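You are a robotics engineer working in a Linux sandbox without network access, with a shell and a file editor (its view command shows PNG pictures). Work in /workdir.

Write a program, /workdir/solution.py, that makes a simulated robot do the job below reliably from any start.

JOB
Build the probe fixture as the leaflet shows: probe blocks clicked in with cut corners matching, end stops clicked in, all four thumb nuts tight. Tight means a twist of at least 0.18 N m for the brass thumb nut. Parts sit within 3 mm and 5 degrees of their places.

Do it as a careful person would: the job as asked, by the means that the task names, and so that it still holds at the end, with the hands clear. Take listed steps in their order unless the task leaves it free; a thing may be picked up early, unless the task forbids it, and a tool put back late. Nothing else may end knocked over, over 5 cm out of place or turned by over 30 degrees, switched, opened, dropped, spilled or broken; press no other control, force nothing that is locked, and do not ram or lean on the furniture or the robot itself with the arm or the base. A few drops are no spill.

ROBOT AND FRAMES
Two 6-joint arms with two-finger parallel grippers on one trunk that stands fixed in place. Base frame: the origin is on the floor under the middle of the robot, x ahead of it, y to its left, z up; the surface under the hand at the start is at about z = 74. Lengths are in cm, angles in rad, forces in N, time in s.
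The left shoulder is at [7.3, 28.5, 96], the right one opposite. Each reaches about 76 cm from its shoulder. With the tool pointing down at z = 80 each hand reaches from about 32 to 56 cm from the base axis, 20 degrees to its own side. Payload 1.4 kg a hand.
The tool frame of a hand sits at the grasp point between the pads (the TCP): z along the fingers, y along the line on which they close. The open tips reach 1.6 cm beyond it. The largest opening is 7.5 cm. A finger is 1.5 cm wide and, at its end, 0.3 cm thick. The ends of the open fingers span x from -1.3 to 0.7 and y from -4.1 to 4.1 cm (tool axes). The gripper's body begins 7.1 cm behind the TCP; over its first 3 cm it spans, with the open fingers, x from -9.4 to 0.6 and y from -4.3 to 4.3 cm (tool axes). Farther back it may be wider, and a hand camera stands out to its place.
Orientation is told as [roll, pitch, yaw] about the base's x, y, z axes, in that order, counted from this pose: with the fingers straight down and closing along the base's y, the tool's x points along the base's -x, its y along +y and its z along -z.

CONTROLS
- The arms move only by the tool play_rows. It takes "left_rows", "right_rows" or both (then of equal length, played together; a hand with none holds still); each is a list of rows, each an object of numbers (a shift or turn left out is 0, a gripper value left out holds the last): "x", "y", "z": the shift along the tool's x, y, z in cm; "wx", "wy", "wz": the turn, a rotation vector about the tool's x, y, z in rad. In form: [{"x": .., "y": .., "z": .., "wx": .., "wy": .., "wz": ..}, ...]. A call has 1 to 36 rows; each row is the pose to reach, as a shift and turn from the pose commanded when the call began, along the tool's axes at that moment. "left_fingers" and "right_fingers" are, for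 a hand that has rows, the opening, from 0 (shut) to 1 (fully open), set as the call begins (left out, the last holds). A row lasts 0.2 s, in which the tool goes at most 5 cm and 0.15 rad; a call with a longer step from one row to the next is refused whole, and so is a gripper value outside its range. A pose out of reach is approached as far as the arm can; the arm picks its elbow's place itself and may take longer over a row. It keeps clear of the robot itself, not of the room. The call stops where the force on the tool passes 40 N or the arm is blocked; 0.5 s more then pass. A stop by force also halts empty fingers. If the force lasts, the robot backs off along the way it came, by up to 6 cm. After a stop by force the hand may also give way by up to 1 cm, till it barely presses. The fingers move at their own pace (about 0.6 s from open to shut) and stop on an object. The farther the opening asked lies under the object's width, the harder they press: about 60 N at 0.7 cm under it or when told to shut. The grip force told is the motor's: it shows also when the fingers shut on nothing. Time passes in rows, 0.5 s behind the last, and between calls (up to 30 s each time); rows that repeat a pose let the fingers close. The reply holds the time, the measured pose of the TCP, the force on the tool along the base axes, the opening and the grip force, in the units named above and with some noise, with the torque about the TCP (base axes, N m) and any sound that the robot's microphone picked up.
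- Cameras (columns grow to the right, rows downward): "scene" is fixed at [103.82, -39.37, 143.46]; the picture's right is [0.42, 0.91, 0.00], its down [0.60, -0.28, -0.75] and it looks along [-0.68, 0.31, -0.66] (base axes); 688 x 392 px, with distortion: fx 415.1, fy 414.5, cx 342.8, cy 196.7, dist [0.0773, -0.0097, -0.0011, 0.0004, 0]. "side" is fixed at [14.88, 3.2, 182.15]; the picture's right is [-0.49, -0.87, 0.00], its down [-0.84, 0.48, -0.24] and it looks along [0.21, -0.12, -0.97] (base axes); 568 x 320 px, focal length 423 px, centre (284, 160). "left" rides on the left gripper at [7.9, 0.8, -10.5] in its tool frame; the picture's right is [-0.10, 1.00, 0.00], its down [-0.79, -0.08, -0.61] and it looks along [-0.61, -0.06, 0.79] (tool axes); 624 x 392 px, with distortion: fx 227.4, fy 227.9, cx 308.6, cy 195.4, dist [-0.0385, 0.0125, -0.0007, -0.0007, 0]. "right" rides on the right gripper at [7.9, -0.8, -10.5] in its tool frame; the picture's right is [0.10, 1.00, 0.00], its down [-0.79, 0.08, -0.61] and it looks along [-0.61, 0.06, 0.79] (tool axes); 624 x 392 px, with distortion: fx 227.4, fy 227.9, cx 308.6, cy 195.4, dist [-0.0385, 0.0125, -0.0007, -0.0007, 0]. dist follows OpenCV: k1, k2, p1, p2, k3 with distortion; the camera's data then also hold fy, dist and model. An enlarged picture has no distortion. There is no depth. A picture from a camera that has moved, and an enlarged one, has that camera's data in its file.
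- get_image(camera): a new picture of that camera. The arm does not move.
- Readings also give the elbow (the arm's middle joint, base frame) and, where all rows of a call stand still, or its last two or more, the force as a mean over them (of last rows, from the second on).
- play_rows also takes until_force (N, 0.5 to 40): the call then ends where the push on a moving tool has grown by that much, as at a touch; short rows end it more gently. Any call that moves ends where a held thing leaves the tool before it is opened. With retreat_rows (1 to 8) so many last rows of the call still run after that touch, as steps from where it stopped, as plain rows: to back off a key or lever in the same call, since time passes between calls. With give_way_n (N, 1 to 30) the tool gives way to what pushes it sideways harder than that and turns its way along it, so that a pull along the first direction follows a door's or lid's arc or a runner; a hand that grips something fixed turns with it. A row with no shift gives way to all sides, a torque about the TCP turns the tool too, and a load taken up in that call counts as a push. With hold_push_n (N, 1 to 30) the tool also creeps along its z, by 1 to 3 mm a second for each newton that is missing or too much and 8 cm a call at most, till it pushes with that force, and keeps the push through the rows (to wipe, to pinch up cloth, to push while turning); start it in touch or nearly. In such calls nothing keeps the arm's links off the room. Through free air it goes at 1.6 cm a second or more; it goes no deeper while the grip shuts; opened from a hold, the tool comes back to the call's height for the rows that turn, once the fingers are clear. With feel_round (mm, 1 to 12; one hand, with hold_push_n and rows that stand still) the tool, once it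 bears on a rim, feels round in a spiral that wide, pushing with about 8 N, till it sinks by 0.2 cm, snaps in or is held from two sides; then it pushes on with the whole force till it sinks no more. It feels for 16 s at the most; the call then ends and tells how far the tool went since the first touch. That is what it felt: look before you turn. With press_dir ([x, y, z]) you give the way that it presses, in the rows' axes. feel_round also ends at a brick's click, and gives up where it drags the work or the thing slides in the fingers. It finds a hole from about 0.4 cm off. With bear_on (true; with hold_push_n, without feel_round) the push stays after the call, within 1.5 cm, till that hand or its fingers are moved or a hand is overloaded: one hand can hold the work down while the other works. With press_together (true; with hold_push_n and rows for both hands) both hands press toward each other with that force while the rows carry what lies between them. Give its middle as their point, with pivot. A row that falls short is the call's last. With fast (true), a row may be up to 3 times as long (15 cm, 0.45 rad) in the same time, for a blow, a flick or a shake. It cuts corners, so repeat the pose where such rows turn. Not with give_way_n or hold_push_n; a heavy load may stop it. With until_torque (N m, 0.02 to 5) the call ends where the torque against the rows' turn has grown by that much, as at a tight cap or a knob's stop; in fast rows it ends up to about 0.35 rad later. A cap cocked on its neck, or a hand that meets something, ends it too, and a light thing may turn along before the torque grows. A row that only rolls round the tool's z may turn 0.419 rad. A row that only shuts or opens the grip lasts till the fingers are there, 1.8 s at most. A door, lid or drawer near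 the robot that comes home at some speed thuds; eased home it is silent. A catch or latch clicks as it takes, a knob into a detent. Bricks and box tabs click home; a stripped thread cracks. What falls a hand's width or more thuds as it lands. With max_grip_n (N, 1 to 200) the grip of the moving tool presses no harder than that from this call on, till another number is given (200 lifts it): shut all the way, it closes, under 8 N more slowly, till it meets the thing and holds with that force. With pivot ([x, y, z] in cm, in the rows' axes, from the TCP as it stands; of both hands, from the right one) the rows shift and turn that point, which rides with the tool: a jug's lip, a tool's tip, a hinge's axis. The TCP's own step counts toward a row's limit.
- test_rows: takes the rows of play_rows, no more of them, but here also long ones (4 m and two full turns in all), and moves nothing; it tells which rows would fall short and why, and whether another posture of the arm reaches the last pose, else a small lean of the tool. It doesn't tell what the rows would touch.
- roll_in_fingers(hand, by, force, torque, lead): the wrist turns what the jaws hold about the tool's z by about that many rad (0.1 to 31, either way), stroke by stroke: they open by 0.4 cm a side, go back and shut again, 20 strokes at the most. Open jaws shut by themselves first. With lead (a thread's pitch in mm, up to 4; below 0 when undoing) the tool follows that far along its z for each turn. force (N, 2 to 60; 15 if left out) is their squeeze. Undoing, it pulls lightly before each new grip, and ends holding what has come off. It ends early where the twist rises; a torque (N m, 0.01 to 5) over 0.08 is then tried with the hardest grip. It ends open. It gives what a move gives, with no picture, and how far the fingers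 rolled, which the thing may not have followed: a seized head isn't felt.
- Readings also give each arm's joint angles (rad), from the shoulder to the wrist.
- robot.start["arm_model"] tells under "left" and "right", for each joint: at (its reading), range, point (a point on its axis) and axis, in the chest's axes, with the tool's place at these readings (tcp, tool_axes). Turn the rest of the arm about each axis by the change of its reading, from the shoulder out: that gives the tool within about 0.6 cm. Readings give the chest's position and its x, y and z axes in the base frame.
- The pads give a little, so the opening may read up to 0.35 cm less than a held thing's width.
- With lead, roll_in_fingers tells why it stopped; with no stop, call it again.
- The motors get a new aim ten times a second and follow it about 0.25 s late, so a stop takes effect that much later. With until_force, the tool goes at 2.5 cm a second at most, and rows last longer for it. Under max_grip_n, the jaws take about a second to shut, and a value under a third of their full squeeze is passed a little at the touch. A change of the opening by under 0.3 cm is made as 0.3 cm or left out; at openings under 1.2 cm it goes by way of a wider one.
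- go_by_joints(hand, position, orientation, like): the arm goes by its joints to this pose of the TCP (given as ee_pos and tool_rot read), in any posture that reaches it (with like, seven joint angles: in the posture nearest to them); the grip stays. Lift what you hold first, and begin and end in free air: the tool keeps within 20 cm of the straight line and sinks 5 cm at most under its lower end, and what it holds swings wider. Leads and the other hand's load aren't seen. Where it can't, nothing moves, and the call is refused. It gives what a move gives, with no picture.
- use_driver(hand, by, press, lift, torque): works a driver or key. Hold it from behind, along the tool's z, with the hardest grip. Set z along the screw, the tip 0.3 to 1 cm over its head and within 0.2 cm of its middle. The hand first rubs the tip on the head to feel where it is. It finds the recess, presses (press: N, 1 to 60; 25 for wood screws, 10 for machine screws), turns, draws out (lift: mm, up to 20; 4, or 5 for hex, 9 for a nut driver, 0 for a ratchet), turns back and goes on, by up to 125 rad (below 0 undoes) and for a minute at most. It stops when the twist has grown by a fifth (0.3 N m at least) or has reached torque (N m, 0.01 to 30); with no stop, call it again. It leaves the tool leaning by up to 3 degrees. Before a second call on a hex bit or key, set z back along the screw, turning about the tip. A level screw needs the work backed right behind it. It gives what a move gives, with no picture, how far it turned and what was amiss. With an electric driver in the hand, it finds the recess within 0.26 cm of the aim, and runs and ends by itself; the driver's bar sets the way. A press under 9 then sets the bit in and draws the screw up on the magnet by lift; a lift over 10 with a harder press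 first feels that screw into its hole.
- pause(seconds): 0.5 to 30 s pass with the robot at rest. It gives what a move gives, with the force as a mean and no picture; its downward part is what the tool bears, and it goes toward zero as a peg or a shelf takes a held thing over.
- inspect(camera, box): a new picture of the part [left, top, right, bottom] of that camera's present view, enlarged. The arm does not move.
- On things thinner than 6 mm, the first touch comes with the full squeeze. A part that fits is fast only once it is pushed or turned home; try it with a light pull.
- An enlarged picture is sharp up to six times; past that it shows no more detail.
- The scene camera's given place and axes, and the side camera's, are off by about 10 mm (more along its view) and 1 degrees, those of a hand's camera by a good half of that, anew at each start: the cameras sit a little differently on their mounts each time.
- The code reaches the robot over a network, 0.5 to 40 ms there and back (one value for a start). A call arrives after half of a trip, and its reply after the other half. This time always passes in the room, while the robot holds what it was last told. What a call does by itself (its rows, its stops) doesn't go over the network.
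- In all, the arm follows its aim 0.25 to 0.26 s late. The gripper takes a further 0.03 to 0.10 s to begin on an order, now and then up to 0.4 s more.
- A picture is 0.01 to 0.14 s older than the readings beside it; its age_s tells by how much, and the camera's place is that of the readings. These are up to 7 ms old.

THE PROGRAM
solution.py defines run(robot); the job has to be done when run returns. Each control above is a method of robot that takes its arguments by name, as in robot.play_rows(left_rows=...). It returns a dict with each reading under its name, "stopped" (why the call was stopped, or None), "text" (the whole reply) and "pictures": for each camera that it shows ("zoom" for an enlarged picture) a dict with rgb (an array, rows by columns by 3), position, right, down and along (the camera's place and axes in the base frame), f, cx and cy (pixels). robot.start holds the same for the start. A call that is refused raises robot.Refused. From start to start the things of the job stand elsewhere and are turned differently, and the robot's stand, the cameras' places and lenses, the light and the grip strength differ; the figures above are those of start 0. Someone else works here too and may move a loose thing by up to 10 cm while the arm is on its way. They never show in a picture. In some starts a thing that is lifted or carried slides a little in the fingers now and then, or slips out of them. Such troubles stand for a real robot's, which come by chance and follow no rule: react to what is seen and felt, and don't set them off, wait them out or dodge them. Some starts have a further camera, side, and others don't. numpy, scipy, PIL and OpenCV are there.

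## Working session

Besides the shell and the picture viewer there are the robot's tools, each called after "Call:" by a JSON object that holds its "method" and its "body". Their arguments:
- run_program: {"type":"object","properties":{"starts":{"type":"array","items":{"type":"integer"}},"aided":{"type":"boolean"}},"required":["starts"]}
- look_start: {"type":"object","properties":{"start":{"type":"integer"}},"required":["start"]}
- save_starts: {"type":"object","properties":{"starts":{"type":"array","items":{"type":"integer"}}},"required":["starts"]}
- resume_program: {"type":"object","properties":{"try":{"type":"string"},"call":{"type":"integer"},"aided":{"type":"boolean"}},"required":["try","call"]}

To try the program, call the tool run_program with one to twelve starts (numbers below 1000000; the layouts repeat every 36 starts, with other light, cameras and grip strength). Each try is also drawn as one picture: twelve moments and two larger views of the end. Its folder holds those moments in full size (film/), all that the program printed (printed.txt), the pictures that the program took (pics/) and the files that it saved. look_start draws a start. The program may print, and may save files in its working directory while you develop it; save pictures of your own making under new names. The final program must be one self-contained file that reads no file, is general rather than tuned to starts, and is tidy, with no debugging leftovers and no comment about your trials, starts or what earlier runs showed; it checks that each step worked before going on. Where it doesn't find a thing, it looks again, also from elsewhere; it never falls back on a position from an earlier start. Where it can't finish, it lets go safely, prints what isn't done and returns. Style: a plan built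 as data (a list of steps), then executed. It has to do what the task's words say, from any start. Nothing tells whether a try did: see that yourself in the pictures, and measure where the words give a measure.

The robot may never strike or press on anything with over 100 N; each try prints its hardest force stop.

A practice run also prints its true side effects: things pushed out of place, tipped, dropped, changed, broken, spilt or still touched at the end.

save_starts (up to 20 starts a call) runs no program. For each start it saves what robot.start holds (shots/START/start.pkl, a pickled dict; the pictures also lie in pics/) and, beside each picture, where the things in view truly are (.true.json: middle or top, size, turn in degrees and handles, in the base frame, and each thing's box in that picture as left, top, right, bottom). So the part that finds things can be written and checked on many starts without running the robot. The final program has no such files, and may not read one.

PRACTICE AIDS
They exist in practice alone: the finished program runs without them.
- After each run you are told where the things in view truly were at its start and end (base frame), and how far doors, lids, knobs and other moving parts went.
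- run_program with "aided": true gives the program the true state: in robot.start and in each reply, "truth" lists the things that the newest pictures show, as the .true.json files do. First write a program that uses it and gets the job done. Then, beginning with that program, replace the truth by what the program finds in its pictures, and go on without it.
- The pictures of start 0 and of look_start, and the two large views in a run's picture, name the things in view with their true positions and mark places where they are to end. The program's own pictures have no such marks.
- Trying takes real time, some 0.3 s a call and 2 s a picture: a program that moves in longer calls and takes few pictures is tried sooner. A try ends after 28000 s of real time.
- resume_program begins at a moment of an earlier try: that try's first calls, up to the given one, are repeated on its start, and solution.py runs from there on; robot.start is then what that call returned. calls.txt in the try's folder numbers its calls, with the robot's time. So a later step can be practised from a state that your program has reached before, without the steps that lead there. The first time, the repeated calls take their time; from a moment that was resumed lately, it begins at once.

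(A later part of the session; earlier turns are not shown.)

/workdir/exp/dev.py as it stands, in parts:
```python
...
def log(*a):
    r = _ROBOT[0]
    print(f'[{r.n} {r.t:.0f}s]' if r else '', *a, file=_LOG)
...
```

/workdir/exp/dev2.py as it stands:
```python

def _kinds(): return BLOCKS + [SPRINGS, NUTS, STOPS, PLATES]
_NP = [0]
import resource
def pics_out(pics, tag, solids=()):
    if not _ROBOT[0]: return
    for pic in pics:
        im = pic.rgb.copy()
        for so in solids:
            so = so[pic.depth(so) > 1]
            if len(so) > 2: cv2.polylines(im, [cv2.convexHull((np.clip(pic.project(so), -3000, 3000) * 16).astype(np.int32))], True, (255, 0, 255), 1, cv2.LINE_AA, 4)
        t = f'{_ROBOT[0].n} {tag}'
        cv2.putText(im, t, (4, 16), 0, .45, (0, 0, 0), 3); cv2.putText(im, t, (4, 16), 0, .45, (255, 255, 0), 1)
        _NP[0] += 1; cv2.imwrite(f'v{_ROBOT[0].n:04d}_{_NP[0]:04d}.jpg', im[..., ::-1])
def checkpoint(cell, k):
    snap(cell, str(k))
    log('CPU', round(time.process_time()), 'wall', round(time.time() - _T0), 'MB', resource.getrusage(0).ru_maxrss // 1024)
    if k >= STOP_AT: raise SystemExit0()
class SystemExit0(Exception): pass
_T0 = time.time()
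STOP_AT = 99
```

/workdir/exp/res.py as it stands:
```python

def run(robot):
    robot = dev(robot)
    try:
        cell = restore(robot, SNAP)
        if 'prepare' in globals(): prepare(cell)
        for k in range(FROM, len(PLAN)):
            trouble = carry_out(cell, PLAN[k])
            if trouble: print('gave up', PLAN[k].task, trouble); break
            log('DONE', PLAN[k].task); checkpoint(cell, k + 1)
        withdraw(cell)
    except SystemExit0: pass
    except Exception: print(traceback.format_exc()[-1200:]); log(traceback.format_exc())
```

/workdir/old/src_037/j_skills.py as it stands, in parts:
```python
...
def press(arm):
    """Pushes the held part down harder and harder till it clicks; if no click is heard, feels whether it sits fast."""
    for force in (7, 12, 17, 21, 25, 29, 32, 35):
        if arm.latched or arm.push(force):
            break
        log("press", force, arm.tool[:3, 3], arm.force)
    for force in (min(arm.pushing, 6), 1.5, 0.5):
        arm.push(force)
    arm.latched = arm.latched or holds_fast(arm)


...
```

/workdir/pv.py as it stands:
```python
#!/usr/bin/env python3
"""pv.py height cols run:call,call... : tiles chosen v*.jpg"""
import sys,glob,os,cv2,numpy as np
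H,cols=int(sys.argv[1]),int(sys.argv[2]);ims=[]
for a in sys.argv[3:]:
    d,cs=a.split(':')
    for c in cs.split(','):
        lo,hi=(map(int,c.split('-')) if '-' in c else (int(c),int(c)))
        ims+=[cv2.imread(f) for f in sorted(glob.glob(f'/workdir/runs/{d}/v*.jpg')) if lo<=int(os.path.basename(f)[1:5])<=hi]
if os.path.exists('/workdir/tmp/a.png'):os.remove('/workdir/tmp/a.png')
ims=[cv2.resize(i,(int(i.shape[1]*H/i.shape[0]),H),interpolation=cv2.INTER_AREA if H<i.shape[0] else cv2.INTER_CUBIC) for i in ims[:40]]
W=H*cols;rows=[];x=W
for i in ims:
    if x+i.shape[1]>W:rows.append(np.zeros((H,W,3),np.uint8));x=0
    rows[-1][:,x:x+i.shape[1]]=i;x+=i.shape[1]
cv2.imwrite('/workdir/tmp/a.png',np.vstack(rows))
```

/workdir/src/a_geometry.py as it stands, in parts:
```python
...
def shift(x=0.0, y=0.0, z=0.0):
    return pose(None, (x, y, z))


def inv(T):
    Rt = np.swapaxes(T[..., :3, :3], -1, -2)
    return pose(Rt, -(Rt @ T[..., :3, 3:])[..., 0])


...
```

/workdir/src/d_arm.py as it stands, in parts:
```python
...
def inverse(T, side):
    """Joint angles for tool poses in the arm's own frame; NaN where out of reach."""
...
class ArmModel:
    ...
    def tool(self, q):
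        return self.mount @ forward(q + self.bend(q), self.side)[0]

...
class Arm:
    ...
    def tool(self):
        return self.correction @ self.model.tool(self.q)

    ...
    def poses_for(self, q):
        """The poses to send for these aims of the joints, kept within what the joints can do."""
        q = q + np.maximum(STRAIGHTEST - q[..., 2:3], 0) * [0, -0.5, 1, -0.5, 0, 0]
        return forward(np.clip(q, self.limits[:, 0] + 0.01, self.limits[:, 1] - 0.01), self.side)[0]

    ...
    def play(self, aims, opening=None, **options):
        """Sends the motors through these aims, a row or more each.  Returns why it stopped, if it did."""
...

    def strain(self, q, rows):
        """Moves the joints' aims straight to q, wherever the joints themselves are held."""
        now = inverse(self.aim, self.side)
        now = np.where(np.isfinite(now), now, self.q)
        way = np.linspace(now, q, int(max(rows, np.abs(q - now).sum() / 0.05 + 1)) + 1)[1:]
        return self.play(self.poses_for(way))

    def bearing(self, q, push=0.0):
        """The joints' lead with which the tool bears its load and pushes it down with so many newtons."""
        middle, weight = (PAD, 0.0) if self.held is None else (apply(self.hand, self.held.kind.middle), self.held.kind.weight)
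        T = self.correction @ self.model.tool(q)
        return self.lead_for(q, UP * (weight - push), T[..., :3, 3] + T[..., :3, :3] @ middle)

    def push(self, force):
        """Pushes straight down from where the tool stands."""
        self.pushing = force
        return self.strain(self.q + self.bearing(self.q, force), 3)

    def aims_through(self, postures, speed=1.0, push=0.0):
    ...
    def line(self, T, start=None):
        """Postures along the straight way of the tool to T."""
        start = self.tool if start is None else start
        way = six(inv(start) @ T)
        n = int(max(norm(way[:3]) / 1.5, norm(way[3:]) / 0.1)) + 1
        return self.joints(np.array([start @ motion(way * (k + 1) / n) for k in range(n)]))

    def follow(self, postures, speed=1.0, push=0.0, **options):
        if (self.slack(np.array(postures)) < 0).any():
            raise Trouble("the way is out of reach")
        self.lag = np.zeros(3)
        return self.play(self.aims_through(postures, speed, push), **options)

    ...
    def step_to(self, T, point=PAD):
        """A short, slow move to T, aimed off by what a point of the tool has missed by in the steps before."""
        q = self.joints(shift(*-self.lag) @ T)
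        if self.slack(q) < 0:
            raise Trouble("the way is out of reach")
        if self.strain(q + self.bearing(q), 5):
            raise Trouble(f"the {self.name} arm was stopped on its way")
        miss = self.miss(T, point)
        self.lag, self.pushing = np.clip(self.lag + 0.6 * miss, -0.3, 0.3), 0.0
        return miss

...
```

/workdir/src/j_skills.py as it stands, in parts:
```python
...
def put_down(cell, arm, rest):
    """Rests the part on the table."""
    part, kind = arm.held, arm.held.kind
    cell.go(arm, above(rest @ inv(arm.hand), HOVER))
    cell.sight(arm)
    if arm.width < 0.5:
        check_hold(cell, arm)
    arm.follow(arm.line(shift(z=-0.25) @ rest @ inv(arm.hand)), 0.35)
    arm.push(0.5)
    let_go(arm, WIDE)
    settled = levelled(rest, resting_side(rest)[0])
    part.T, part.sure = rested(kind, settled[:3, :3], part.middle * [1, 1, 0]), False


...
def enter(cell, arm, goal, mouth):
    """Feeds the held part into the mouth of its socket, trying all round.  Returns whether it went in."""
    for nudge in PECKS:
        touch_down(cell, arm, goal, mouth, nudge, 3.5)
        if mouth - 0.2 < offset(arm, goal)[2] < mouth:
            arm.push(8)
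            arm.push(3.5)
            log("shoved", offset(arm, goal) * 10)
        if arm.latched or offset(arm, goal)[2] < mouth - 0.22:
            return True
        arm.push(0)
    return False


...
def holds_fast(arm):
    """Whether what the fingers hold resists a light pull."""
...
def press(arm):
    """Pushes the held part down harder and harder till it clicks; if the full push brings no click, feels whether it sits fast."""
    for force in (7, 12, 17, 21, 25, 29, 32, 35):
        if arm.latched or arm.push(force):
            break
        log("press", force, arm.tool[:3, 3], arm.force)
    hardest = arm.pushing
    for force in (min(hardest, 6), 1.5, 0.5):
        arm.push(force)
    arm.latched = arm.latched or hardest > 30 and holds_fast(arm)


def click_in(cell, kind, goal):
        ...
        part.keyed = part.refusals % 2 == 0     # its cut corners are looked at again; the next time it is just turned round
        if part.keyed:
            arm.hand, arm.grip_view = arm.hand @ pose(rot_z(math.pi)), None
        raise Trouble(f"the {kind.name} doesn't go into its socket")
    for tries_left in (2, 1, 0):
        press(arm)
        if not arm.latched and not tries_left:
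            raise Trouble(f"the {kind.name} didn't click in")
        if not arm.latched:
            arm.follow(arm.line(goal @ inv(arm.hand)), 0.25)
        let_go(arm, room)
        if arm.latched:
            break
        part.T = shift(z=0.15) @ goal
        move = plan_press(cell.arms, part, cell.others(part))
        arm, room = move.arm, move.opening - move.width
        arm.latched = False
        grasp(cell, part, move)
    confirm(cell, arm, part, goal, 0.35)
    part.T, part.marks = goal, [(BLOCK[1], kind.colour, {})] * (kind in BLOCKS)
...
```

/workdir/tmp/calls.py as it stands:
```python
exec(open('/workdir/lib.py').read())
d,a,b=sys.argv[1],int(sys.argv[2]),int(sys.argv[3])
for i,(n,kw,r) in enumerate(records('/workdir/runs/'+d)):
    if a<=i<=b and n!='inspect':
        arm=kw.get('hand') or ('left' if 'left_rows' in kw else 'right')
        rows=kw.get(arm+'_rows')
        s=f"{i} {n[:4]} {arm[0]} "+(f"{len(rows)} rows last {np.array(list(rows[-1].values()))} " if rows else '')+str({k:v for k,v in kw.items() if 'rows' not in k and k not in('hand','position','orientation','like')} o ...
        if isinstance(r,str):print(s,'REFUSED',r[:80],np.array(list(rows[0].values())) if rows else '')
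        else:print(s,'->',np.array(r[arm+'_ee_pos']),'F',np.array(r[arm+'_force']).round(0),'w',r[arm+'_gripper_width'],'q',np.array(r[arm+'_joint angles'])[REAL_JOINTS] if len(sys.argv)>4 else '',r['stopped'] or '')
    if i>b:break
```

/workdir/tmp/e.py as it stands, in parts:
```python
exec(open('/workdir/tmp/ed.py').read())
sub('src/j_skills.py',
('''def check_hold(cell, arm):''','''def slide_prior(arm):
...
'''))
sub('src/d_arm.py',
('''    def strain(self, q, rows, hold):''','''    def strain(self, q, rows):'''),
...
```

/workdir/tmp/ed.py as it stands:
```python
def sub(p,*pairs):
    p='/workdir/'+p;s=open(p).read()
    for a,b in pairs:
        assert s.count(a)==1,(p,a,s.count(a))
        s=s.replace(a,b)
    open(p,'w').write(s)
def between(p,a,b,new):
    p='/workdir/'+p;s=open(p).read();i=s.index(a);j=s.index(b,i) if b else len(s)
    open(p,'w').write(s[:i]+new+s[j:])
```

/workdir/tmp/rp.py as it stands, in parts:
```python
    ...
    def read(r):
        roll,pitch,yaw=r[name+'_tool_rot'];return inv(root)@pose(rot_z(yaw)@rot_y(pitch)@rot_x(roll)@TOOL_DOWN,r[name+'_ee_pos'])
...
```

```bash
cd /workdir && cat > tmp/e1.py <<'E'
exec(open('/workdir/tmp/ed.py').read())
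sub('src/d_arm.py',
('''    def strain(self, q, rows):
        """Moves the joints' aims straight to q, wherever the joints themselves are held."""
        now = inverse(self.aim, self.side)
        now = np.where(np.isfinite(now), now, self.q)
        way = np.linspace(now, q, int(max(rows, np.abs(q - now).sum() / 0.05 + 1)) + 1)[1:]
        return self.play(self.poses_for(way))
''','''    def strain(self, postures, rows):
        """Moves the joints' aims straight from posture to posture, wherever the joints themselves are held."""
        now = inverse(self.aim, self.side)
        way = [np.where(np.isfinite(now), now, self.q)]
        for q in postures:
            way += list(np.linspace(way[-1], q, int(max(rows, np.abs(q - way[-1]).sum() / 0.05 + 1)) + 1)[1:])
        return self.play(self.poses_for(np.array(way[1:])))
'''),
('''    def push(self, force):
        """Pushes straight down from where the tool stands."""
        self.pushing = force
        return self.strain(self.q + self.bearing(self.q, force), 3)
''','''    def push(self, *forces):
        """Pushes straight down from where the tool stands, with one force after the other.

        A call must not end on a hard push: the soft wrist then trails so far that it counts as blocked.
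        """
        self.pushing = forces[-1]
        return self.strain([self.q + self.bearing(self.q, force) for force in forces], 3)
'''),
("if self.strain(q + self.bearing(q), 5):","if self.strain([q + self.bearing(q)], 5):"))
sub('src/j_skills.py',
('''    for force in (7, 12, 17, 21, 25, 29, 32, 35):
        if arm.latched or arm.push(force):
            break
        log("press", force, arm.tool[:3, 3], arm.force)
    hardest = arm.pushing
    for force in (min(hardest, 6), 1.5, 0.5):
        arm.push(force)
    arm.latched = arm.latched or hardest > 30 and holds_fast(arm)
''','''    for force in (10, 17, 23, 28, 33, 38):
        if arm.latched or arm.push(force, force, 3.5):
            break
        log("press", force, arm.tool[:3, 3], arm.force)
    for ease in (1.5, 0.5):
        arm.push(ease)
    arm.latched = arm.latched or force > 30 and holds_fast(arm)
'''),
('''            arm.push(8)
            arm.push(3.5)
''','''            arm.push(8, 8, 3.5)
'''))
E
python3 tmp/e1.py && grep -n "\.push(\|strain(" src/*.py && cat > exp/r1.py <<'E'

SNAP='037_start84/snap_2.pkl'
FROM=2
STOP_AT=4
ATTEMPTS=1
E
./build.sh exp/dev.py exp/dev2.py exp/r1.py exp/res.py
```

```text
src/d_arm.py:275:    def strain(self, postures, rows):
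src/d_arm.py:295:        return self.strain([self.q + self.bearing(self.q, force) for force in forces], 3)
src/d_arm.py:347:        if self.strain([q + self.bearing(q)], 5):
src/j_skills.py:109:    arm.push(0.5)
src/j_skills.py:199:    arm.push(force)
src/j_skills.py:216:            arm.push(8, 8, 3.5)
src/j_skills.py:220:        arm.push(0)
src/j_skills.py:241:        arm.push(0)
src/j_skills.py:267:        if arm.latched or arm.push(force, force, 3.5):
src/j_skills.py:271:        arm.push(ease)
src/j_skills.py:317:        arm.push(0)
src/j_skills.py:320:    arm.push(kind.weight)
src/j_skills.py:366:        arm.push(0)
src/j_skills.py:404:        arm.push(0)
src/k_plan.py:33:        arm.push(0)
```

Call:
{"method": "resume_program", "body": {"try": "runs/037_start84", "call": 390}}

```text
start 84: the program ran to its end; ended at 651 s after 92 calls; force stops 0; side effects: none; picture: runs/039_start84/film.png
truly, at the start (base frame, cm): white floating plate middle [47.0, 27.4, 75.3], turned -154.0 degrees; steel spring middle [71.3, -29.7, 75.3], turned 36.0 degrees; steel spring middle [37.3, -25.1, 75.3], turned 128.0 degrees; steel spring middle [38.2, -32.5, 75.3], turned 110.0 degrees; steel spring middle [68.9, -34.4, 75.3], turned 14.0 degrees; red probe block middle [61.0, -32.3, 76.3], turned -90.0 degrees; yellow probe block middle [40.6, -4.7, 75.5], turned -137.0 degrees; blue probe block middle [61.0, -26.8, 76.3], turned -90.0 degrees; green probe block middle [70.7, -41.1, 75.5], turned -175.0 degrees; brass thumb nut middle [56.1, -16.9, 75.0], turned 131.0 degrees; orange end stop middle [55.2, -21.3, 75.8], turned -90.0 degrees; brass thumb nut middle [44.8, -26.8, 75.7], turned -90.0 degrees; orange end stop middle [55.2,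 -26.8, 75.8], turned -90.0 degrees; brass thumb nut middle [44.8, -32.3, 75.7], turned -90.0 degrees; orange end stop middle [55.2, -32.3, 75.8], turned -90.0 degrees; brass thumb nut middle [54.6, -44.9, 75.0], turned 108.0 degrees
truly, at the end (base frame, cm): white floating plate middle [47.0, 27.4, 75.3], turned -154.0 degrees; steel spring middle [71.3, -29.7, 75.3], turned 36.0 degrees; steel spring middle [37.3, -25.1, 75.3], turned 128.0 degrees; steel spring middle [38.2, -32.5, 75.3], turned 110.0 degrees; steel spring middle [68.9, -34.4, 75.3], turned 14.0 degrees; red probe block middle [61.0, -32.2, 76.3], turned -90.0 degrees; yellow probe block middle [36.1, -19.0, 75.5], turned -75.0 degrees; blue probe block middle [51.7, -0.1, 77.4], turned -90.0 degrees; green probe block middle [51.7, -4.0, 77.4], turned -90.0 degrees; brass thumb nut middle [56.1, -16.9, 75.0], turned 131.0 degrees; orange end stop middle [55.2, -21.2, 75.8], turned -90.0 degrees; brass thumb nut middle [44.8, -26.7, 75.7], turned -90.0 degrees; orange end stop middle [55.2, -26.7, 75.8], turned -90.0 degrees; brass thumb nut middle [44.8, -32.2, 75.7], turned -90.0 degrees; orange end stop middle [55.2, -32.2, 75.8], turned -90.0 degrees; brass thumb nut middle [50.7, -49.7, 75.0], turned 109.0 degrees
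gave up click in the yellow probe block the yellow probe block didn't click in
```

```bash
cd /workdir && grep -vE "displacement|identify|CPU|marks" runs/039_start84/log.txt | cut -c1-220 | head -70
```

```text
[12 525s] key yellow probe block [ 0.8  -0.52  0.31] 0.8
[12 525s] keyed yellow probe block -47 [-0. -0.  1.]
[12 525s] pick yellow probe block right cost 2.7 open 5.2 lean 30 rest None 
[16 534s] see yellow probe block [-0.02  0.64  0.99  0.05 -0.35 -0.23] m 0.84 n 125 fill 0.99
[20 540s] down [-0.03  0.15  0.29]
[21 542s] gripped 3.3 3.4 [-0.41 -0.46 -1.29]
[23 544s] see yellow probe block [ 0.37 -0.01  0.44  0.04 -1.51 -0.04] m 0.52 n 52 fill 0.98
[23 544s] goal 2.8 [0.19 0.19 0.19] lean 30 slack 0.30
[33 554s] above [-0.09 -0.16 -0.07] [-0.04  0.34 11.91]
[35 556s] touched [0. 0.] [0.16 0.21 0.73]
[36 558s] press 10 [ 2.8  -1.97  4.53] [-7.4 -4.2  1.7]
[37 562s] press 17 [ 2.8  -1.91  4.57] [-2.7 -1.   4.4]
[38 567s] press 23 [ 2.71 -1.83  4.51] [-9.1 -5.5  2.6]
[39 570s] stopped stopped in row 14 (right hand): the arm was blocked; the commanded pose is now the measured one []
[45 576s] pick yellow probe block right cost 15.1 open 5.2 lean 30 rest None 
[49 579s] see yellow probe block [-1.42 -0.06  0.97  0.07 -0.33 -0.12] m 0.93 n 112 fill 0.97
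[54 586s] down [-0.03  0.21 -0.78]
[55 588s] gripped 3.3 3.4 [ 0.17  0.72 -0.57]
[56 590s] press 10 [ 2.61 -1.96  4.68] [-6.7 -4.1  3.2]
[57 594s] press 17 [ 2.6  -1.97  4.73] [ 1.  -0.6  2.9]
[58 599s] press 23 [ 2.67 -2.09  4.71] [-4.2 -2.2  3.6]
[59 602s] stopped stopped in row 14 (right hand): the arm was blocked; the commanded pose is now the measured one []
[65 608s] pick yellow probe block right cost 15.1 open 5.2 lean 30 rest None 
[69 610s] see yellow probe block [-0.99  0.1   0.88 -0.01 -0.27 -0.04] m 0.93 n 111 fill 0.97
[73 616s] down [-0.3  -0.1   1.35]
[74 617s] gripped 3.3 3.4 [-0.26 -0.25 -0.66]
[75 620s] press 10 [ 2.62 -2.02  4.69] [-2.1 -1.4  3.3]
[76 624s] press 17 [ 2.64 -2.14  4.66] [-6.6 -3.2  4.6]
[77 629s] press 23 [ 2.67 -2.12  4.77] [7.8 4.6 2.9]
[78 632s] stopped stopped in row 14 (right hand): the arm was blocked; the commanded pose is now the measured one []
[81 635s] TROUBLE click in the yellow probe block - the yellow probe block didn't click in
```

```bash
cd /workdir && cat > tmp/e1.py <<'E'
exec(open('/workdir/tmp/ed.py').read())
sub('src/d_arm.py',
("np.abs(q - way[-1]).sum() / 0.05 + 1)","np.abs(q - way[-1]).sum() / 0.13 + 1)"))
sub('src/j_skills.py',
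('''        if arm.latched or arm.push(force, force, 3.5):
            break
        log("press", force, arm.tool[:3, 3], arm.force)
''','''        if not arm.latched:
            arm.push(force, force, 3.5)
            log("press", force, arm.tool[:3, 3], arm.force)
'''),
("arm.latched = arm.latched or force > 30 and holds_fast(arm)","arm.latched = arm.latched or holds_fast(arm)"))
E
python3 tmp/e1.py && ./build.sh exp/dev.py exp/dev2.py exp/r1.py exp/res.py
```

```text
(no output)
```

Call:
{"method": "resume_program", "body": {"try": "runs/037_start84", "call": 390}}

```text
start 84: the program ran to its end; ended at 615 s after 79 calls; force stops 0; side effects: none; picture: runs/040_start84/film.png
truly, at the start (base frame, cm): white floating plate middle [47.0, 27.4, 75.3], turned -154.0 degrees; steel spring middle [71.3, -29.7, 75.3], turned 36.0 degrees; steel spring middle [37.3, -25.1, 75.3], turned 128.0 degrees; steel spring middle [38.2, -32.5, 75.3], turned 110.0 degrees; steel spring middle [68.9, -34.4, 75.3], turned 14.0 degrees; red probe block middle [61.0, -32.3, 76.3], turned -90.0 degrees; yellow probe block middle [40.6, -4.7, 75.5], turned -137.0 degrees; blue probe block middle [61.0, -26.8, 76.3], turned -90.0 degrees; green probe block middle [70.7, -41.1, 75.5], turned -175.0 degrees; brass thumb nut middle [56.1, -16.9, 75.0], turned 131.0 degrees; orange end stop middle [55.2, -21.3, 75.8], turned -90.0 degrees; brass thumb nut middle [44.8, -26.8, 75.7], turned -90.0 degrees; orange end stop middle [55.2, -26.8, 75.8], turned -90.0 degrees; brass thumb nut middle [44.8, -32.3, 75.7], turned -90.0 degrees; orange end stop middle [55.2, -32.3, 75.8], turned -90.0 degrees; brass thumb nut middle [54.6, -44.9, 75.0], turned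 108.0 degrees
truly, at the end (base frame, cm): white floating plate middle [47.0, 27.4, 75.3], turned -154.0 degrees; steel spring middle [71.3, -29.7, 75.3], turned 36.0 degrees; steel spring middle [37.3, -25.1, 75.3], turned 128.0 degrees; steel spring middle [38.2, -32.5, 75.3], turned 110.0 degrees; steel spring middle [68.9, -34.4, 75.3], turned 14.0 degrees; red probe block middle [58.3, -0.1, 77.4], turned -90.0 degrees; yellow probe block middle [58.3, -4.0, 77.4], turned -90.0 degrees; blue probe block middle [51.7, 0.0, 77.4], turned -90.0 degrees; green probe block middle [51.7, -3.9, 77.4], turned -90.0 degrees; brass thumb nut middle [56.1, -16.9, 75.0], turned 131.0 degrees; orange end stop middle [55.2, -21.2, 75.8], turned -90.0 degrees; brass thumb nut middle [44.8, -26.7, 75.7], turned -90.0 degrees; orange end stop middle [55.2, -26.7, 75.8], turned -90.0 degrees; brass thumb nut middle [44.8, -32.2, 75.7], turned -90.0 degrees; orange end stop middle [55.2, -32.2, 75.8], turned -90.0 degrees; brass thumb nut middle [50.7, -49.7, 75.0], turned 109.0 degrees
```

```bash
cd /workdir && grep -vE "displacement|identify|CPU|marks" runs/040_start84/log.txt | cut -c1-220 | head -70
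```

```text
[12 525s] key yellow probe block [ 0.79 -0.53  0.32] 0.79
[12 525s] keyed yellow probe block -47 [-0.02  0.01  1.  ]
[12 525s] pick yellow probe block right cost 2.7 open 5.2 lean 29 rest None 
[16 534s] see yellow probe block [-0.54  1.93 -0.14 -0.19 -0.73 -0.29] m 0.81 n 119 fill 0.99
[20 540s] down [-0.44  0.15 -0.43]
[21 542s] gripped 3.31 3.4 [-0.36 -0.15 -1.7 ]
[23 544s] see yellow probe block [ 0.34  0.04  0.42 -0.14 -1.44  0.05] m 0.54 n 53 fill 0.98
[23 544s] goal 3.4 [0.13 0.13 0.13] lean 30 slack 0.30
[33 554s] above [-0.02 -0.02 -0.14] [ 0.18  0.62 12.94]
[35 556s] touched [0. 0.] [-2.12  0.29  0.45]
[36 558s] press 10 [ 2.54 -1.85  4.55] [-2.1 -1.5  3.3]
[37 561s] press 17 [ 2.61 -1.92  4.55] [-0.2  0.2  3.7]
[38 564s] press 23 [ 2.59 -1.92  4.51] [-7.  -2.7  4.4]
[39 566s] stopped stopped in row 7 (right hand): the arm was blocked; the commanded pose is now the measured one []
[40 566s] press 28 [ 2.66 -1.89  4.64] [2.4 1.2 0.1]
[41 568s] heard snap
[41 568s] stopped stopped in row 8 (right hand): the arm was blocked; the commanded pose is now the measured one []
[42 569s] press 33 [ 2.57 -1.86  4.49] [-3.4 -1.7 -0.3]
[48 574s] see yellow probe block [-1.28  0.03  1.26  0.09 -0.24 -0.7 ] m 0.91 n 109 fill 0.97
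[48 574s] DONE click in the yellow probe block
[48 574s] SNAP 3 call 48
[48 574s] keyed red probe block 0 [-0.  0.  1.]
[48 574s] pick red probe block right cost 8.5 open 5.2 lean 37 rest None 
[52 584s] see red probe block [-0.89  2.64  2.1   0.02 -0.69 -0.51] m 0.84 n 102 fill 0.85
[56 590s] down [0.09 0.05 0.9 ]
[57 591s] gripped 3.3 3.4 [0.53 0.14 0.74]
[59 592s] see red probe block [ 0.06  0.08  0.09 -0.04 -0.28  0.01] m 0.58 n 58 fill 0.83
[59 592s] goal 7.6 [ 0.06 -0.28 -0.63] lean 38 slack 0.36
[69 603s] above [0.11 0.09 0.06] [ 0.27  0.33 14.81]
[71 606s] touched [0. 0.] [-2.65  0.86  1.25]
[72 608s] press 10 [2.31 1.96 4.79] [6.5 3.7 3.3]
[73 610s] heard snap
[73 610s] press 17 [2.28 1.93 4.68] [2.5 3.1 3. ]
[79 615s] see red probe block [-0.35  0.32  0.88 -0.   -1.58 -0.21] m 0.67 n 80 fill 0.79
[79 615s] DONE click in the red probe block
[79 615s] SNAP 4 call 79
```

```bash
cd /workdir && python3 tmp/calls.py 038_start84 78 96 q | cut -c1-250; grep -n "limit" runs/038_start84/log.txt | cut -c1-80; rm -f tmp/a.png; ./pv.py 300 3 038_start84:84-96
```

```text
78 play r 3 rows last [ 3.08 -0.56  1.59  0.03  0.09 -0.02]  -> [57.24 -3.5  78.32] F [ 2.  1. 17.] w 3.3 q [0.52 1.15 0.88 0.66 1.82 0.39] 
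79 play r 3 rows last [ 2.39 -0.35  1.26  0.02  0.07 -0.02]  -> [57.68 -3.49 78.8 ] F [2. 2. 1.] w 3.3 q [0.52 1.14 0.88 0.65 1.83 0.39] stopped in row 3 (right hand): the arm was blocked; the commanded pose is now the measured one
80 go_b r  -> [57.68 -3.6  78.79] F [-9. -5.  1.] w 3.3 q [0.52 1.14 0.88 0.65 1.83 0.39] 
81 play r 3 rows last [ 0.01 -0.11  0.01  0.    0.    0.  ]  -> [57.7  -3.51 78.87] F [6. 5. 0.] w 3.3 q [0.52 1.13 0.88 0.65 1.83 0.39] 
82 play r 3 rows last [ 0.9  -0.11  0.4   0.01  0.02 -0.01]  -> [57.66 -3.58 78.8 ] F [ 1. -0.  2.] w 3.3 q [0.52 1.13 0.89 0.64 1.83 0.39] 
83 play r 3 rows last [-0.56  0.06 -0.28 -0.01 -0.01  0.  ]  -> [57.68 -3.61 78.84] F [-1.  0.  0.] w 3.3 q [0.52 1.13 0.88 0.65 1.83 0.39] 
84 play r 3 rows last [-0.35  0.03 -0.18 -0.   -0.01  0.  ]  -> [57.74 -3.58 78.87] F [5. 3. 1.] w 3.3 q [0.52 1.14 0.88 0.65 1.83 0.39] 
85 play r 4 rows last [-1.98 -0.24 -2.9  -0.   -0.01  0.  ]  -> [57.62 -3.81 81.54] F [-3. -1. -1.] w 3.3 q [0.52 1.11 0.82 0.74 1.83 0.39] 
86 play r 15 rows last [ 20.86 -14.02 -10.3   -0.13   0.02  -0.23]  -> [ 35.56 -19.01  81.07] F [-1.  0.  1.] w 3.3 q [0.39 0.15 2.45 0.03 1.65 0.05] 
87 go_b r  -> [ 35.51 -19.02  81.  ] F [ 0.  0. -1.] w 3.3 q [0.39 0.15 2.45 0.03 1.65 0.05] 
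89 play r 6 rows last [ 2.61  0.15  4.19 -0.01 -0.   -0.  ]  -> [ 35.45 -18.96  76.59] F [-1. -0. -3.] w 3.3 q [ 0.39  0.32  2.51 -0.19  1.64  0.05] stopped in row 6 (right hand): the force on the tool passed its limit at 40 N (the readings are from 
90 go_b r  -> [ 35.45 -19.04  76.55] F [-0.  0. -0.] w 3.3 q [ 0.39  0.32  2.51 -0.2   1.64  0.05] 
91 play r 3 rows last [ 0.27 -0.08  0.03  0.    0.01  0.  ]  -> [ 35.43 -19.02  76.53] F [-2. -2.  1.] w 3.3 q [ 0.39  0.32  2.51 -0.2   1.64  0.05] 
92 play r 1 rows last [0. 0. 0. 0. 0. 0.] {'right_fingers': 0.6799999999999999} -> [ 35.44 -19.04  76.54] F [-0.  0.  1.] w 5.1 q [ 0.39  0.32  2.51 -0.2   1.64  0.05] 
93 play r 5 rows last [-2.92 -0.28 -4.53 -0.   -0.01  0.  ]  -> [ 35.45 -19.12  81.5 ] F [-0.  0. -0.] w 5.1 q [0.38 0.13 2.45 0.05 1.64 0.04] 
94 play r 9 rows last [ 2.49 -0.71 -3.95 -0.04  0.24 -0.5 ] {'right_fingers': 1.0} -> [ 31.99 -20.89  84.09] F [ 0.  0. -2.] w 7.5 q [ 0.45  0.07  2.33  0.46  1.66 -0.37] 
95 go_b r  -> [ 31.98 -20.9   84.07] F [-0.  0. -0.] w 7.5 q [ 0.45  0.07  2.34  0.46  1.66 -0.37] 
44:[89 617s] stopped stopped in row 6 (right hand): the force on the tool passed
298:[657 1265s] stopped stopped in row 6 (right hand): the force on the tool pas
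```

```bash
cd /workdir && cat > tmp/e1.py <<'E'
exec(open('/workdir/tmp/ed.py').read())
sub('src/j_skills.py',
('''    arm.follow(arm.line(shift(z=-0.25) @ rest @ inv(arm.hand)), 0.35)
    arm.push(0.5)
''','''    arm.follow(arm.line(shift(z=0.9) @ rest @ inv(arm.hand)), 0.5)
    arm.step_to(shift(z=-0.25) @ rest @ inv(arm.hand))
    arm.push(0.5)
'''))
E
python3 tmp/e1.py; cat src/i_grasps.py
```

```text
# ---------------------------------------------------------------- planning grasps and regrasps

PITCHES = np.arange(-180, 180, 7.5) * DEG
HOVER = 4.5
WIDE, NARROW = 1.8, 0.7             # how much wider than a part the fingers open


class Holds:
    """The ways to hold a kind of part, by class (closing and pitch) and by the pads' offset."""

    @staticmethod
    @functools.lru_cache(maxsize=None)
    def of(kind):
        return Holds(kind)

    def __init__(self, kind):
        half = np.ptp(kind.solids[kind.main], axis=0) / 2
        yaws, self.pitches = (a.ravel() for a in np.meshgrid(np.array(kind.closings) * DEG, PITCHES, indexing="ij"))
        R = tool_turn(yaws, self.pitches)
        self.widths = (2 * np.abs(R[:, :, 1]) @ half).round(2)
        offsets = np.array([(x, 0, z) for x in (0, -0.3, 0.3, -0.55, 0.55) for z in (0, -0.3, -0.6, 0.2, 0.4, 0.6)])
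        places = kind.middle + offsets @ np.swapaxes(rot_z(yaws), 1, 2) - (R @ PAD)[:, None]
        self.tools = pose(R[:, None], places)
        grid = np.stack(np.meshgrid(np.linspace(-1, 1, 15) * (not kind.round), 0, np.linspace(-1, 1, 15)), -1).reshape(-1, 3)
        face = (grid @ np.swapaxes(rot_z(yaws), 1, 2) * half)[:, None]
        x, _, z = np.moveaxis(apply(inv(self.tools), face + kind.middle), -1, 0)
        touch = (ramp(z, 1.6, 1.3) * ramp(x, 0.68, 0.35) * ramp(x + 0.5 * (1.6 - z), -0.8, -0.45))[..., None] + 1e-6
        centre = (touch * face).sum(2) / touch.sum(2)
        extent = np.sqrt((touch * (face - centre[:, :, None]) ** 2).sum((2, 3)) / touch.sum((2, 3)))
        self.costs = 2.5 * norm(centre[..., :2]) + 12 * np.maximum(0.42 - extent, 0) + 0.3 * norm(offsets) \
            + 4 * (self.widths > MAX_OPENING - WIDE)[:, None]
        self.costs[(extent < 0.14) | (touch.max((2, 3)) < 0.6)] = np.inf
        if kind is PLATES:
            self.costs[clearance([], shift(z=-PLATE_TOP) @ self.tools, 2.0) < 0.2] = np.inf


def leeway(arm, tools):
    """The joints' slack with the tool at these poses and above them."""
    return np.minimum(arm.slack(arm.joints(tools)), arm.slack(arm.joints(above(tools, HOVER))))


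def reach_costs(arm, tools, things, least=0.045):
    """What it costs to have the tool at these poses and above them; infinite if it can't get there."""
    slack, lean = leeway(arm, tools), np.arccos(np.clip(-tools[..., 2, 2], -1, 1))
    good = np.asarray((slack > least) & (lean < 1.25))
    costs = np.where(good, 2.5 * ramp(slack, 0.25, 0.04) ** 2 + 1.5 * lean ** 2, np.inf)
    costs[good] += squeeze_costs(clearance(things, above(tools[good], HOVER), 3.5, cap=1.5), 0.1, 1.5)
    return costs


def squeeze_costs(gaps, least, ample):
    return np.where(gaps > least, 5 * ramp(gaps, ample, least) ** 2, np.inf)


def room_costs(things, tools, width, tight=np.inf):
    """What it costs that the fingers at these poses have little room to open; and how far they may open.

    `tight` is the cost of having no room to open at all.
    """
    gaps = np.minimum.accumulate([clearance(things, tools, width + more, cap=0.5) for more in (-0.2, NARROW, WIDE)])
    costs = squeeze_costs(gaps, -0.05, 0.45) + [[tight], [0.8], [0]]
    return costs.min(0), width + np.where(costs[2] <= costs[1], WIDE, NARROW)


def rest_costs(arm, tools, things):
    """What it costs to let go of a part, or to take it, in the open with the tool at these poses."""
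    costs = reach_costs(arm, tools, things)
    good = np.isfinite(costs)
    costs[good] += squeeze_costs(clearance(things, tools[good], 4.5, cap=1.0, table=False), 0.2, 1.0)
    return costs


def hold_costs(arm, kind, poses, things, sweep=0, tight=np.inf):
    """For each hold, at the best of these poses of the part: its cost, that pose's index, the opening.

    With a sweep, the arm has to reach so many further poses in a row as well.
    """
    holds = Holds.of(kind)
    nominal = poses[:, None] @ holds.tools[:, 0]
    good, reach = (np.abs(nominal[..., 2, 1]) < 0.6) & (nominal[..., 2, 2] < -0.3), np.full(nominal.shape[:2], np.inf)
    good[good] = clearance([], nominal[good], 2.0) > -0.9
    reach[good] = reach_costs(arm, nominal[good], things)
    reach = np.max([np.roll(reach, k, 0) for k in range(sweep + 1)], 0)
    costs = reach[:, :, None] + np.where(np.isfinite(holds.costs), 0, np.inf)
    openings = np.zeros(costs.shape)
    for width in np.unique(holds.widths):
        index = np.nonzero(np.isfinite(costs) & (holds.widths == width)[:, None])
        tools = poses[index[0]] @ holds.tools[index[1:]]
        room, openings[index] = room_costs(things, tools, width, tight)
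        costs[index] += room + squeeze_costs(leeway(arm, tools), 0.03, 0.06)
    best = costs.argmin(0)
    return costs.min(0), best, np.take_along_axis(openings, best[None], 0)[0]


def rested(kind, R, spot):
    """Poses of a part that is turned by R and touches the table, with its middle over the spots."""
    low = (kind.corners @ np.swapaxes(R, -1, -2))[..., 2].min(-1)
    return pose(R, np.asarray(spot) - (R @ kind.middle) * [1, 1, 0] - low[..., None] * UP)


@dataclass
class Move:
    """One pick and put.  `hold` is the tool's pose in the part's frame; without `rest` the part goes to its place."""
    cost: float
    arm: Arm
    start: np.ndarray
    hold: np.ndarray
    width: float
    opening: float
    rest: np.ndarray = None
    askew: bool = False     # whether the fingers merely nip the part, wherever they can


class Rests:
    """The ways to rest a part on the table, by side, spot and yaw, and the cost that is still to come from each.

    A part may be let go tipped by a few steps of pitch, from where it falls onto its side.
    """

    TIPS = np.array([0, -1, 1, -2, 2, -3, 3])

    def __init__(self, arms, kind, spots, things, finish):
        self.kind, self.spots, holds = kind, spots, Holds.of(kind)
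        self.sides = np.array([np.eye(3), rot_y(math.pi / 2), rot_y(-math.pi / 2)] + [rot_y(math.pi)] * (kind in (NUTS, STOPS))
                              + [rot_x(k * math.pi / 2) for k in (1, -1) if not kind.round])
        self.poses = rested(kind, (np.array(ALL_ROUND) @ self.sides[:, None])[:, None], spots[:, None]).reshape(len(self.sides), -1, 4, 4)
        level = np.abs((self.poses[:, :1] @ holds.tools[:, 0])[..., 2, 1:2]) < 0.1
        table = np.where(level, squeeze_costs(clearance([], self.poses[:, :1, None] @ holds.tools, 2.0, cap=0.5), 0.05, 0.45), np.inf)
        self.reach = np.full((len(arms), *self.poses.shape[:2], len(holds.tools)), np.inf)
        for (a, arm), (side, classes) in itertools.product(enumerate(arms), enumerate(np.isfinite(table + holds.costs).any(-1))):
            self.reach[a, side][:, classes] = rest_costs(arm, self.poses[side][:, None] @ holds.tools[classes, 0], things)
        taking = self.reach.copy()
        for side in np.flatnonzero(np.abs(self.sides[:, 2, 2]) > 0.5) if kind.round else ():
            taking[:, side] = self.reach[:, side].reshape(len(arms), len(spots), len(ALL_ROUND), -1).min(2).repeat(len(ALL_ROUND), 1)
        tips, onward = self.TIPS[:5 if kind in (SPRINGS, STOPS) else 7], finish
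        for _ in range(4):
            self.value = (taking + (table + holds.costs + onward[:, None]).min(-1)[:, :, None]).min((0, 3)) + 3
            putting = (self.reach + self.value[:, :, None]).min(2)[..., None] + table
            self.costs = np.array([putting[:, :, self.tipped(np.arange(len(holds.tools)), tip)] + 0.45 * tip ** 2 for tip in tips])
            onward = np.minimum(finish, self.costs.min((0, 2)))

    @staticmethod
    def tipped(c, tip):
        return c - c % len(PITCHES) + (c + tip) % len(PITCHES)

    def best_for(self, a, c, k):
        """The pose in which arm a best lets go of the part that it has in the hold of class c and offset k."""
        tools = Holds.of(self.kind).tools[:, k, :3, :3]
        tip, side = np.unravel_index(np.argmin(self.costs[:, a, :, c, k]), (len(self.costs), len(self.sides)))
        landing = self.tipped(c, self.TIPS[tip])
        node = np.argmin(self.reach[a, side, :, landing] + self.value[side])
        return rested(self.kind, self.poses[side, node, :3, :3] @ tools[landing] @ tools[c].T, self.spots[node // len(ALL_ROUND)])

    def as_it_lies(self, T):
        """Rests for a part that keeps the attitude that it has at T, and the cost still to come from each."""
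        turns = self.kind.copies(T)[:, None, :3, :3] @ np.swapaxes(self.sides, 1, 2)
        copy, side = np.unravel_index(turns[..., 2, 2].argmax(), turns.shape[:2])
        R = np.array(ALL_ROUND) @ rot_z(-yaw_of(turns[copy, side])) @ T[:3, :3]
        return rested(self.kind, R, self.spots[:, None]).reshape(-1, 4, 4), self.value[side]


def nips(part, ways):
    """Tool poses that nip a part without regard to its faces; the widths nipped and spanned, and how poor each nip is.

    Each way holds the tool's yaw, pitch and roll, and the pads' offset from the part's middle.
    """
    kind, R = part.kind, tool_turn(*ways.T[:3])
    tools = pose(R, part.middle + ways[:, 3:] - R @ PAD)
    points = apply(inv(tools) @ part.T, kind.points)
    x, y, z = np.moveaxis(points, -1, 0)
    between = (z < 1.5) & (x < 0.6) & (x + 1.6 - z > -0.7)
    ends = [np.where(between, side * y, -9) for side in (1, -1)]
    weights = np.array([np.exp((end - end.max(1, keepdims=True)) / 0.05) for end in ends])[..., None]
    high, low = (weights * points).sum(2) / weights.sum(2)
    centre, tools = (high + low) / 2, tools @ pose(p=(high + low) / 2 * [0, 1, 0])
    across = np.abs(R[:, :, 1] @ part.T[:3, :3])
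    aligned = np.maximum(norm(across[:, :2]), across[:, 2] * (kind is NUTS)) if kind.round else across.max(1)
    costs = 12 * (norm((high - low)[:, ::2]) / (high - low)[:, 1].clip(0.1)) ** 2 + 30 * (1 - aligned) \
        + 3 * ramp(between.mean(1), 0.55, 0.15) + 2 * norm((apply(inv(tools), part.middle[None])[:, 0] - centre)[:, ::2]) ** 2
    on_pins = (weights[..., 0] * (kind.points[:, 2] > kind.solids[kind.main][:, 2].max() + 0.01)).max((0, 2)) > 0.01
    spans = 2 * np.where(z < 2.0, np.abs(y - centre[:, 1:2]), 0).max(1)
    return tools, (high - low)[:, 1], np.ceil(spans / 0.3) * 0.3, np.where(on_pins | (between.mean(1) < 0.15), np.inf, costs)


def plan_nip(arms, part, things, rests, shun):
    """The best way to merely nip a part that is hard to get at, and to take it into the open."""
    poses, values = rests.as_it_lies(part.T)
    rng, moves = np.random.default_rng(part.failures), [Move(np.inf, arms[0], part.T, part.T, 0, 0)]
    for arm in arms:
        ways = np.c_[rng.uniform(-1, 1, (2500, 3)) * [math.pi, 0.95, 0.9], rng.normal(0.35 * UP, 0.25, (2500, 3))]
        for scatter in (0.12, 0.06, 0.03, 0):
            tools, widths, spans, costs = nips(part, ways)
            costs, openings = costs + reach_costs(arm, tools, things) + shun(arm, tools), spans.copy()
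            for span in np.unique(spans):
                good = np.isfinite(costs) & (spans == span)
                room, openings[good] = room_costs(things, tools[good], span)
                costs[good] += room
            ways = ways[np.argsort(costs)[:12]]
            ways = np.r_[ways, rng.normal(ways.repeat(30, 0), scatter * np.array([2, 1, 1.5, 1, 1, 1]))]
        for k in np.argsort(costs)[:min(5, np.isfinite(costs).sum())]:
            hold = inv(part.T) @ tools[k]
            total = costs[k] + values + rest_costs(arm, poses @ hold, things) + 8 * ramp(clearance([], poses @ hold, spans[k]), 0.1, -0.6)
            moves.append(Move(total.min() + 2, arm, part.T, hold, widths[k], openings[k], poses[total.argmin()], True))
    return min(moves, key=lambda move: move.cost)


def plan_move(arms, part, goals, sweep, things, spots, shun):
    """The first move of the cheapest way to get a part to one of the goal poses, resting it on the table if need be."""
    kind, holds = part.kind, Holds.of(part.kind)
    copies, others = kind.copies(part.T), [thing for thing in things if thing is not part]
    now, which, openings = (np.array(a) for a in zip(*[hold_costs(arm, kind, copies, others) for arm in arms]))
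    now = now + holds.costs + np.array([shun(arm, copies[i] @ holds.tools) for arm, i in zip(arms, which)])
    finish = np.array([hold_costs(arm, kind, goals, others, sweep, 2.0 if kind in BLOCKS else np.inf)[0] for arm in arms]) \
        + 1.5 * holds.pitches[:, None] ** 2

    def move(costs):
        index = np.unravel_index(np.argmin(costs), costs.shape)
        return Move(costs[index], arms[index[0]], copies[which[index]], holds.tools[index[1:]], holds.widths[index[1]],
                    openings[index]), index

    best = move(now + finish)[0]
    if best.cost < 7 or not len(spots) or not np.isfinite(finish).any():
        return best
    rests = Rests(arms, kind, spots, others, finish)
    detour, index = move(now + rests.costs.min((0, 2)))
    if detour.cost < best.cost:
        best = replace(detour, rest=rests.best_for(*index))
    return best if best.cost < 11 else min(best, plan_nip(arms, part, others, rests, shun), key=lambda move: move.cost)


def plan_press(arms, part, things):
    """The grasp of a part that stands in its place in which an arm gives way the least under a push."""
    holds, copies, moves = Holds.of(part.kind), part.kind.copies(part.T), []
    for arm in arms:
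        costs, which, openings = hold_costs(arm, part.kind, copies, things)
        give = np.abs(arm.lead_for(arm.joints(copies[which] @ holds.tools), 30 * UP, part.middle)).max(-1)
        costs = np.nan_to_num(costs + holds.costs + 60 * give, nan=np.inf, posinf=np.inf)
        index = np.unravel_index(costs.argmin(), costs.shape)
        moves.append(Move(costs[index], arm, copies[which[index]], holds.tools[index], holds.widths[index[0]], openings[index]))
    move = min(moves, key=lambda move: move.cost)
    if not np.isfinite(move.cost):
        raise Trouble(f"the {part.name} can't be reached for pressing")
    return move
```

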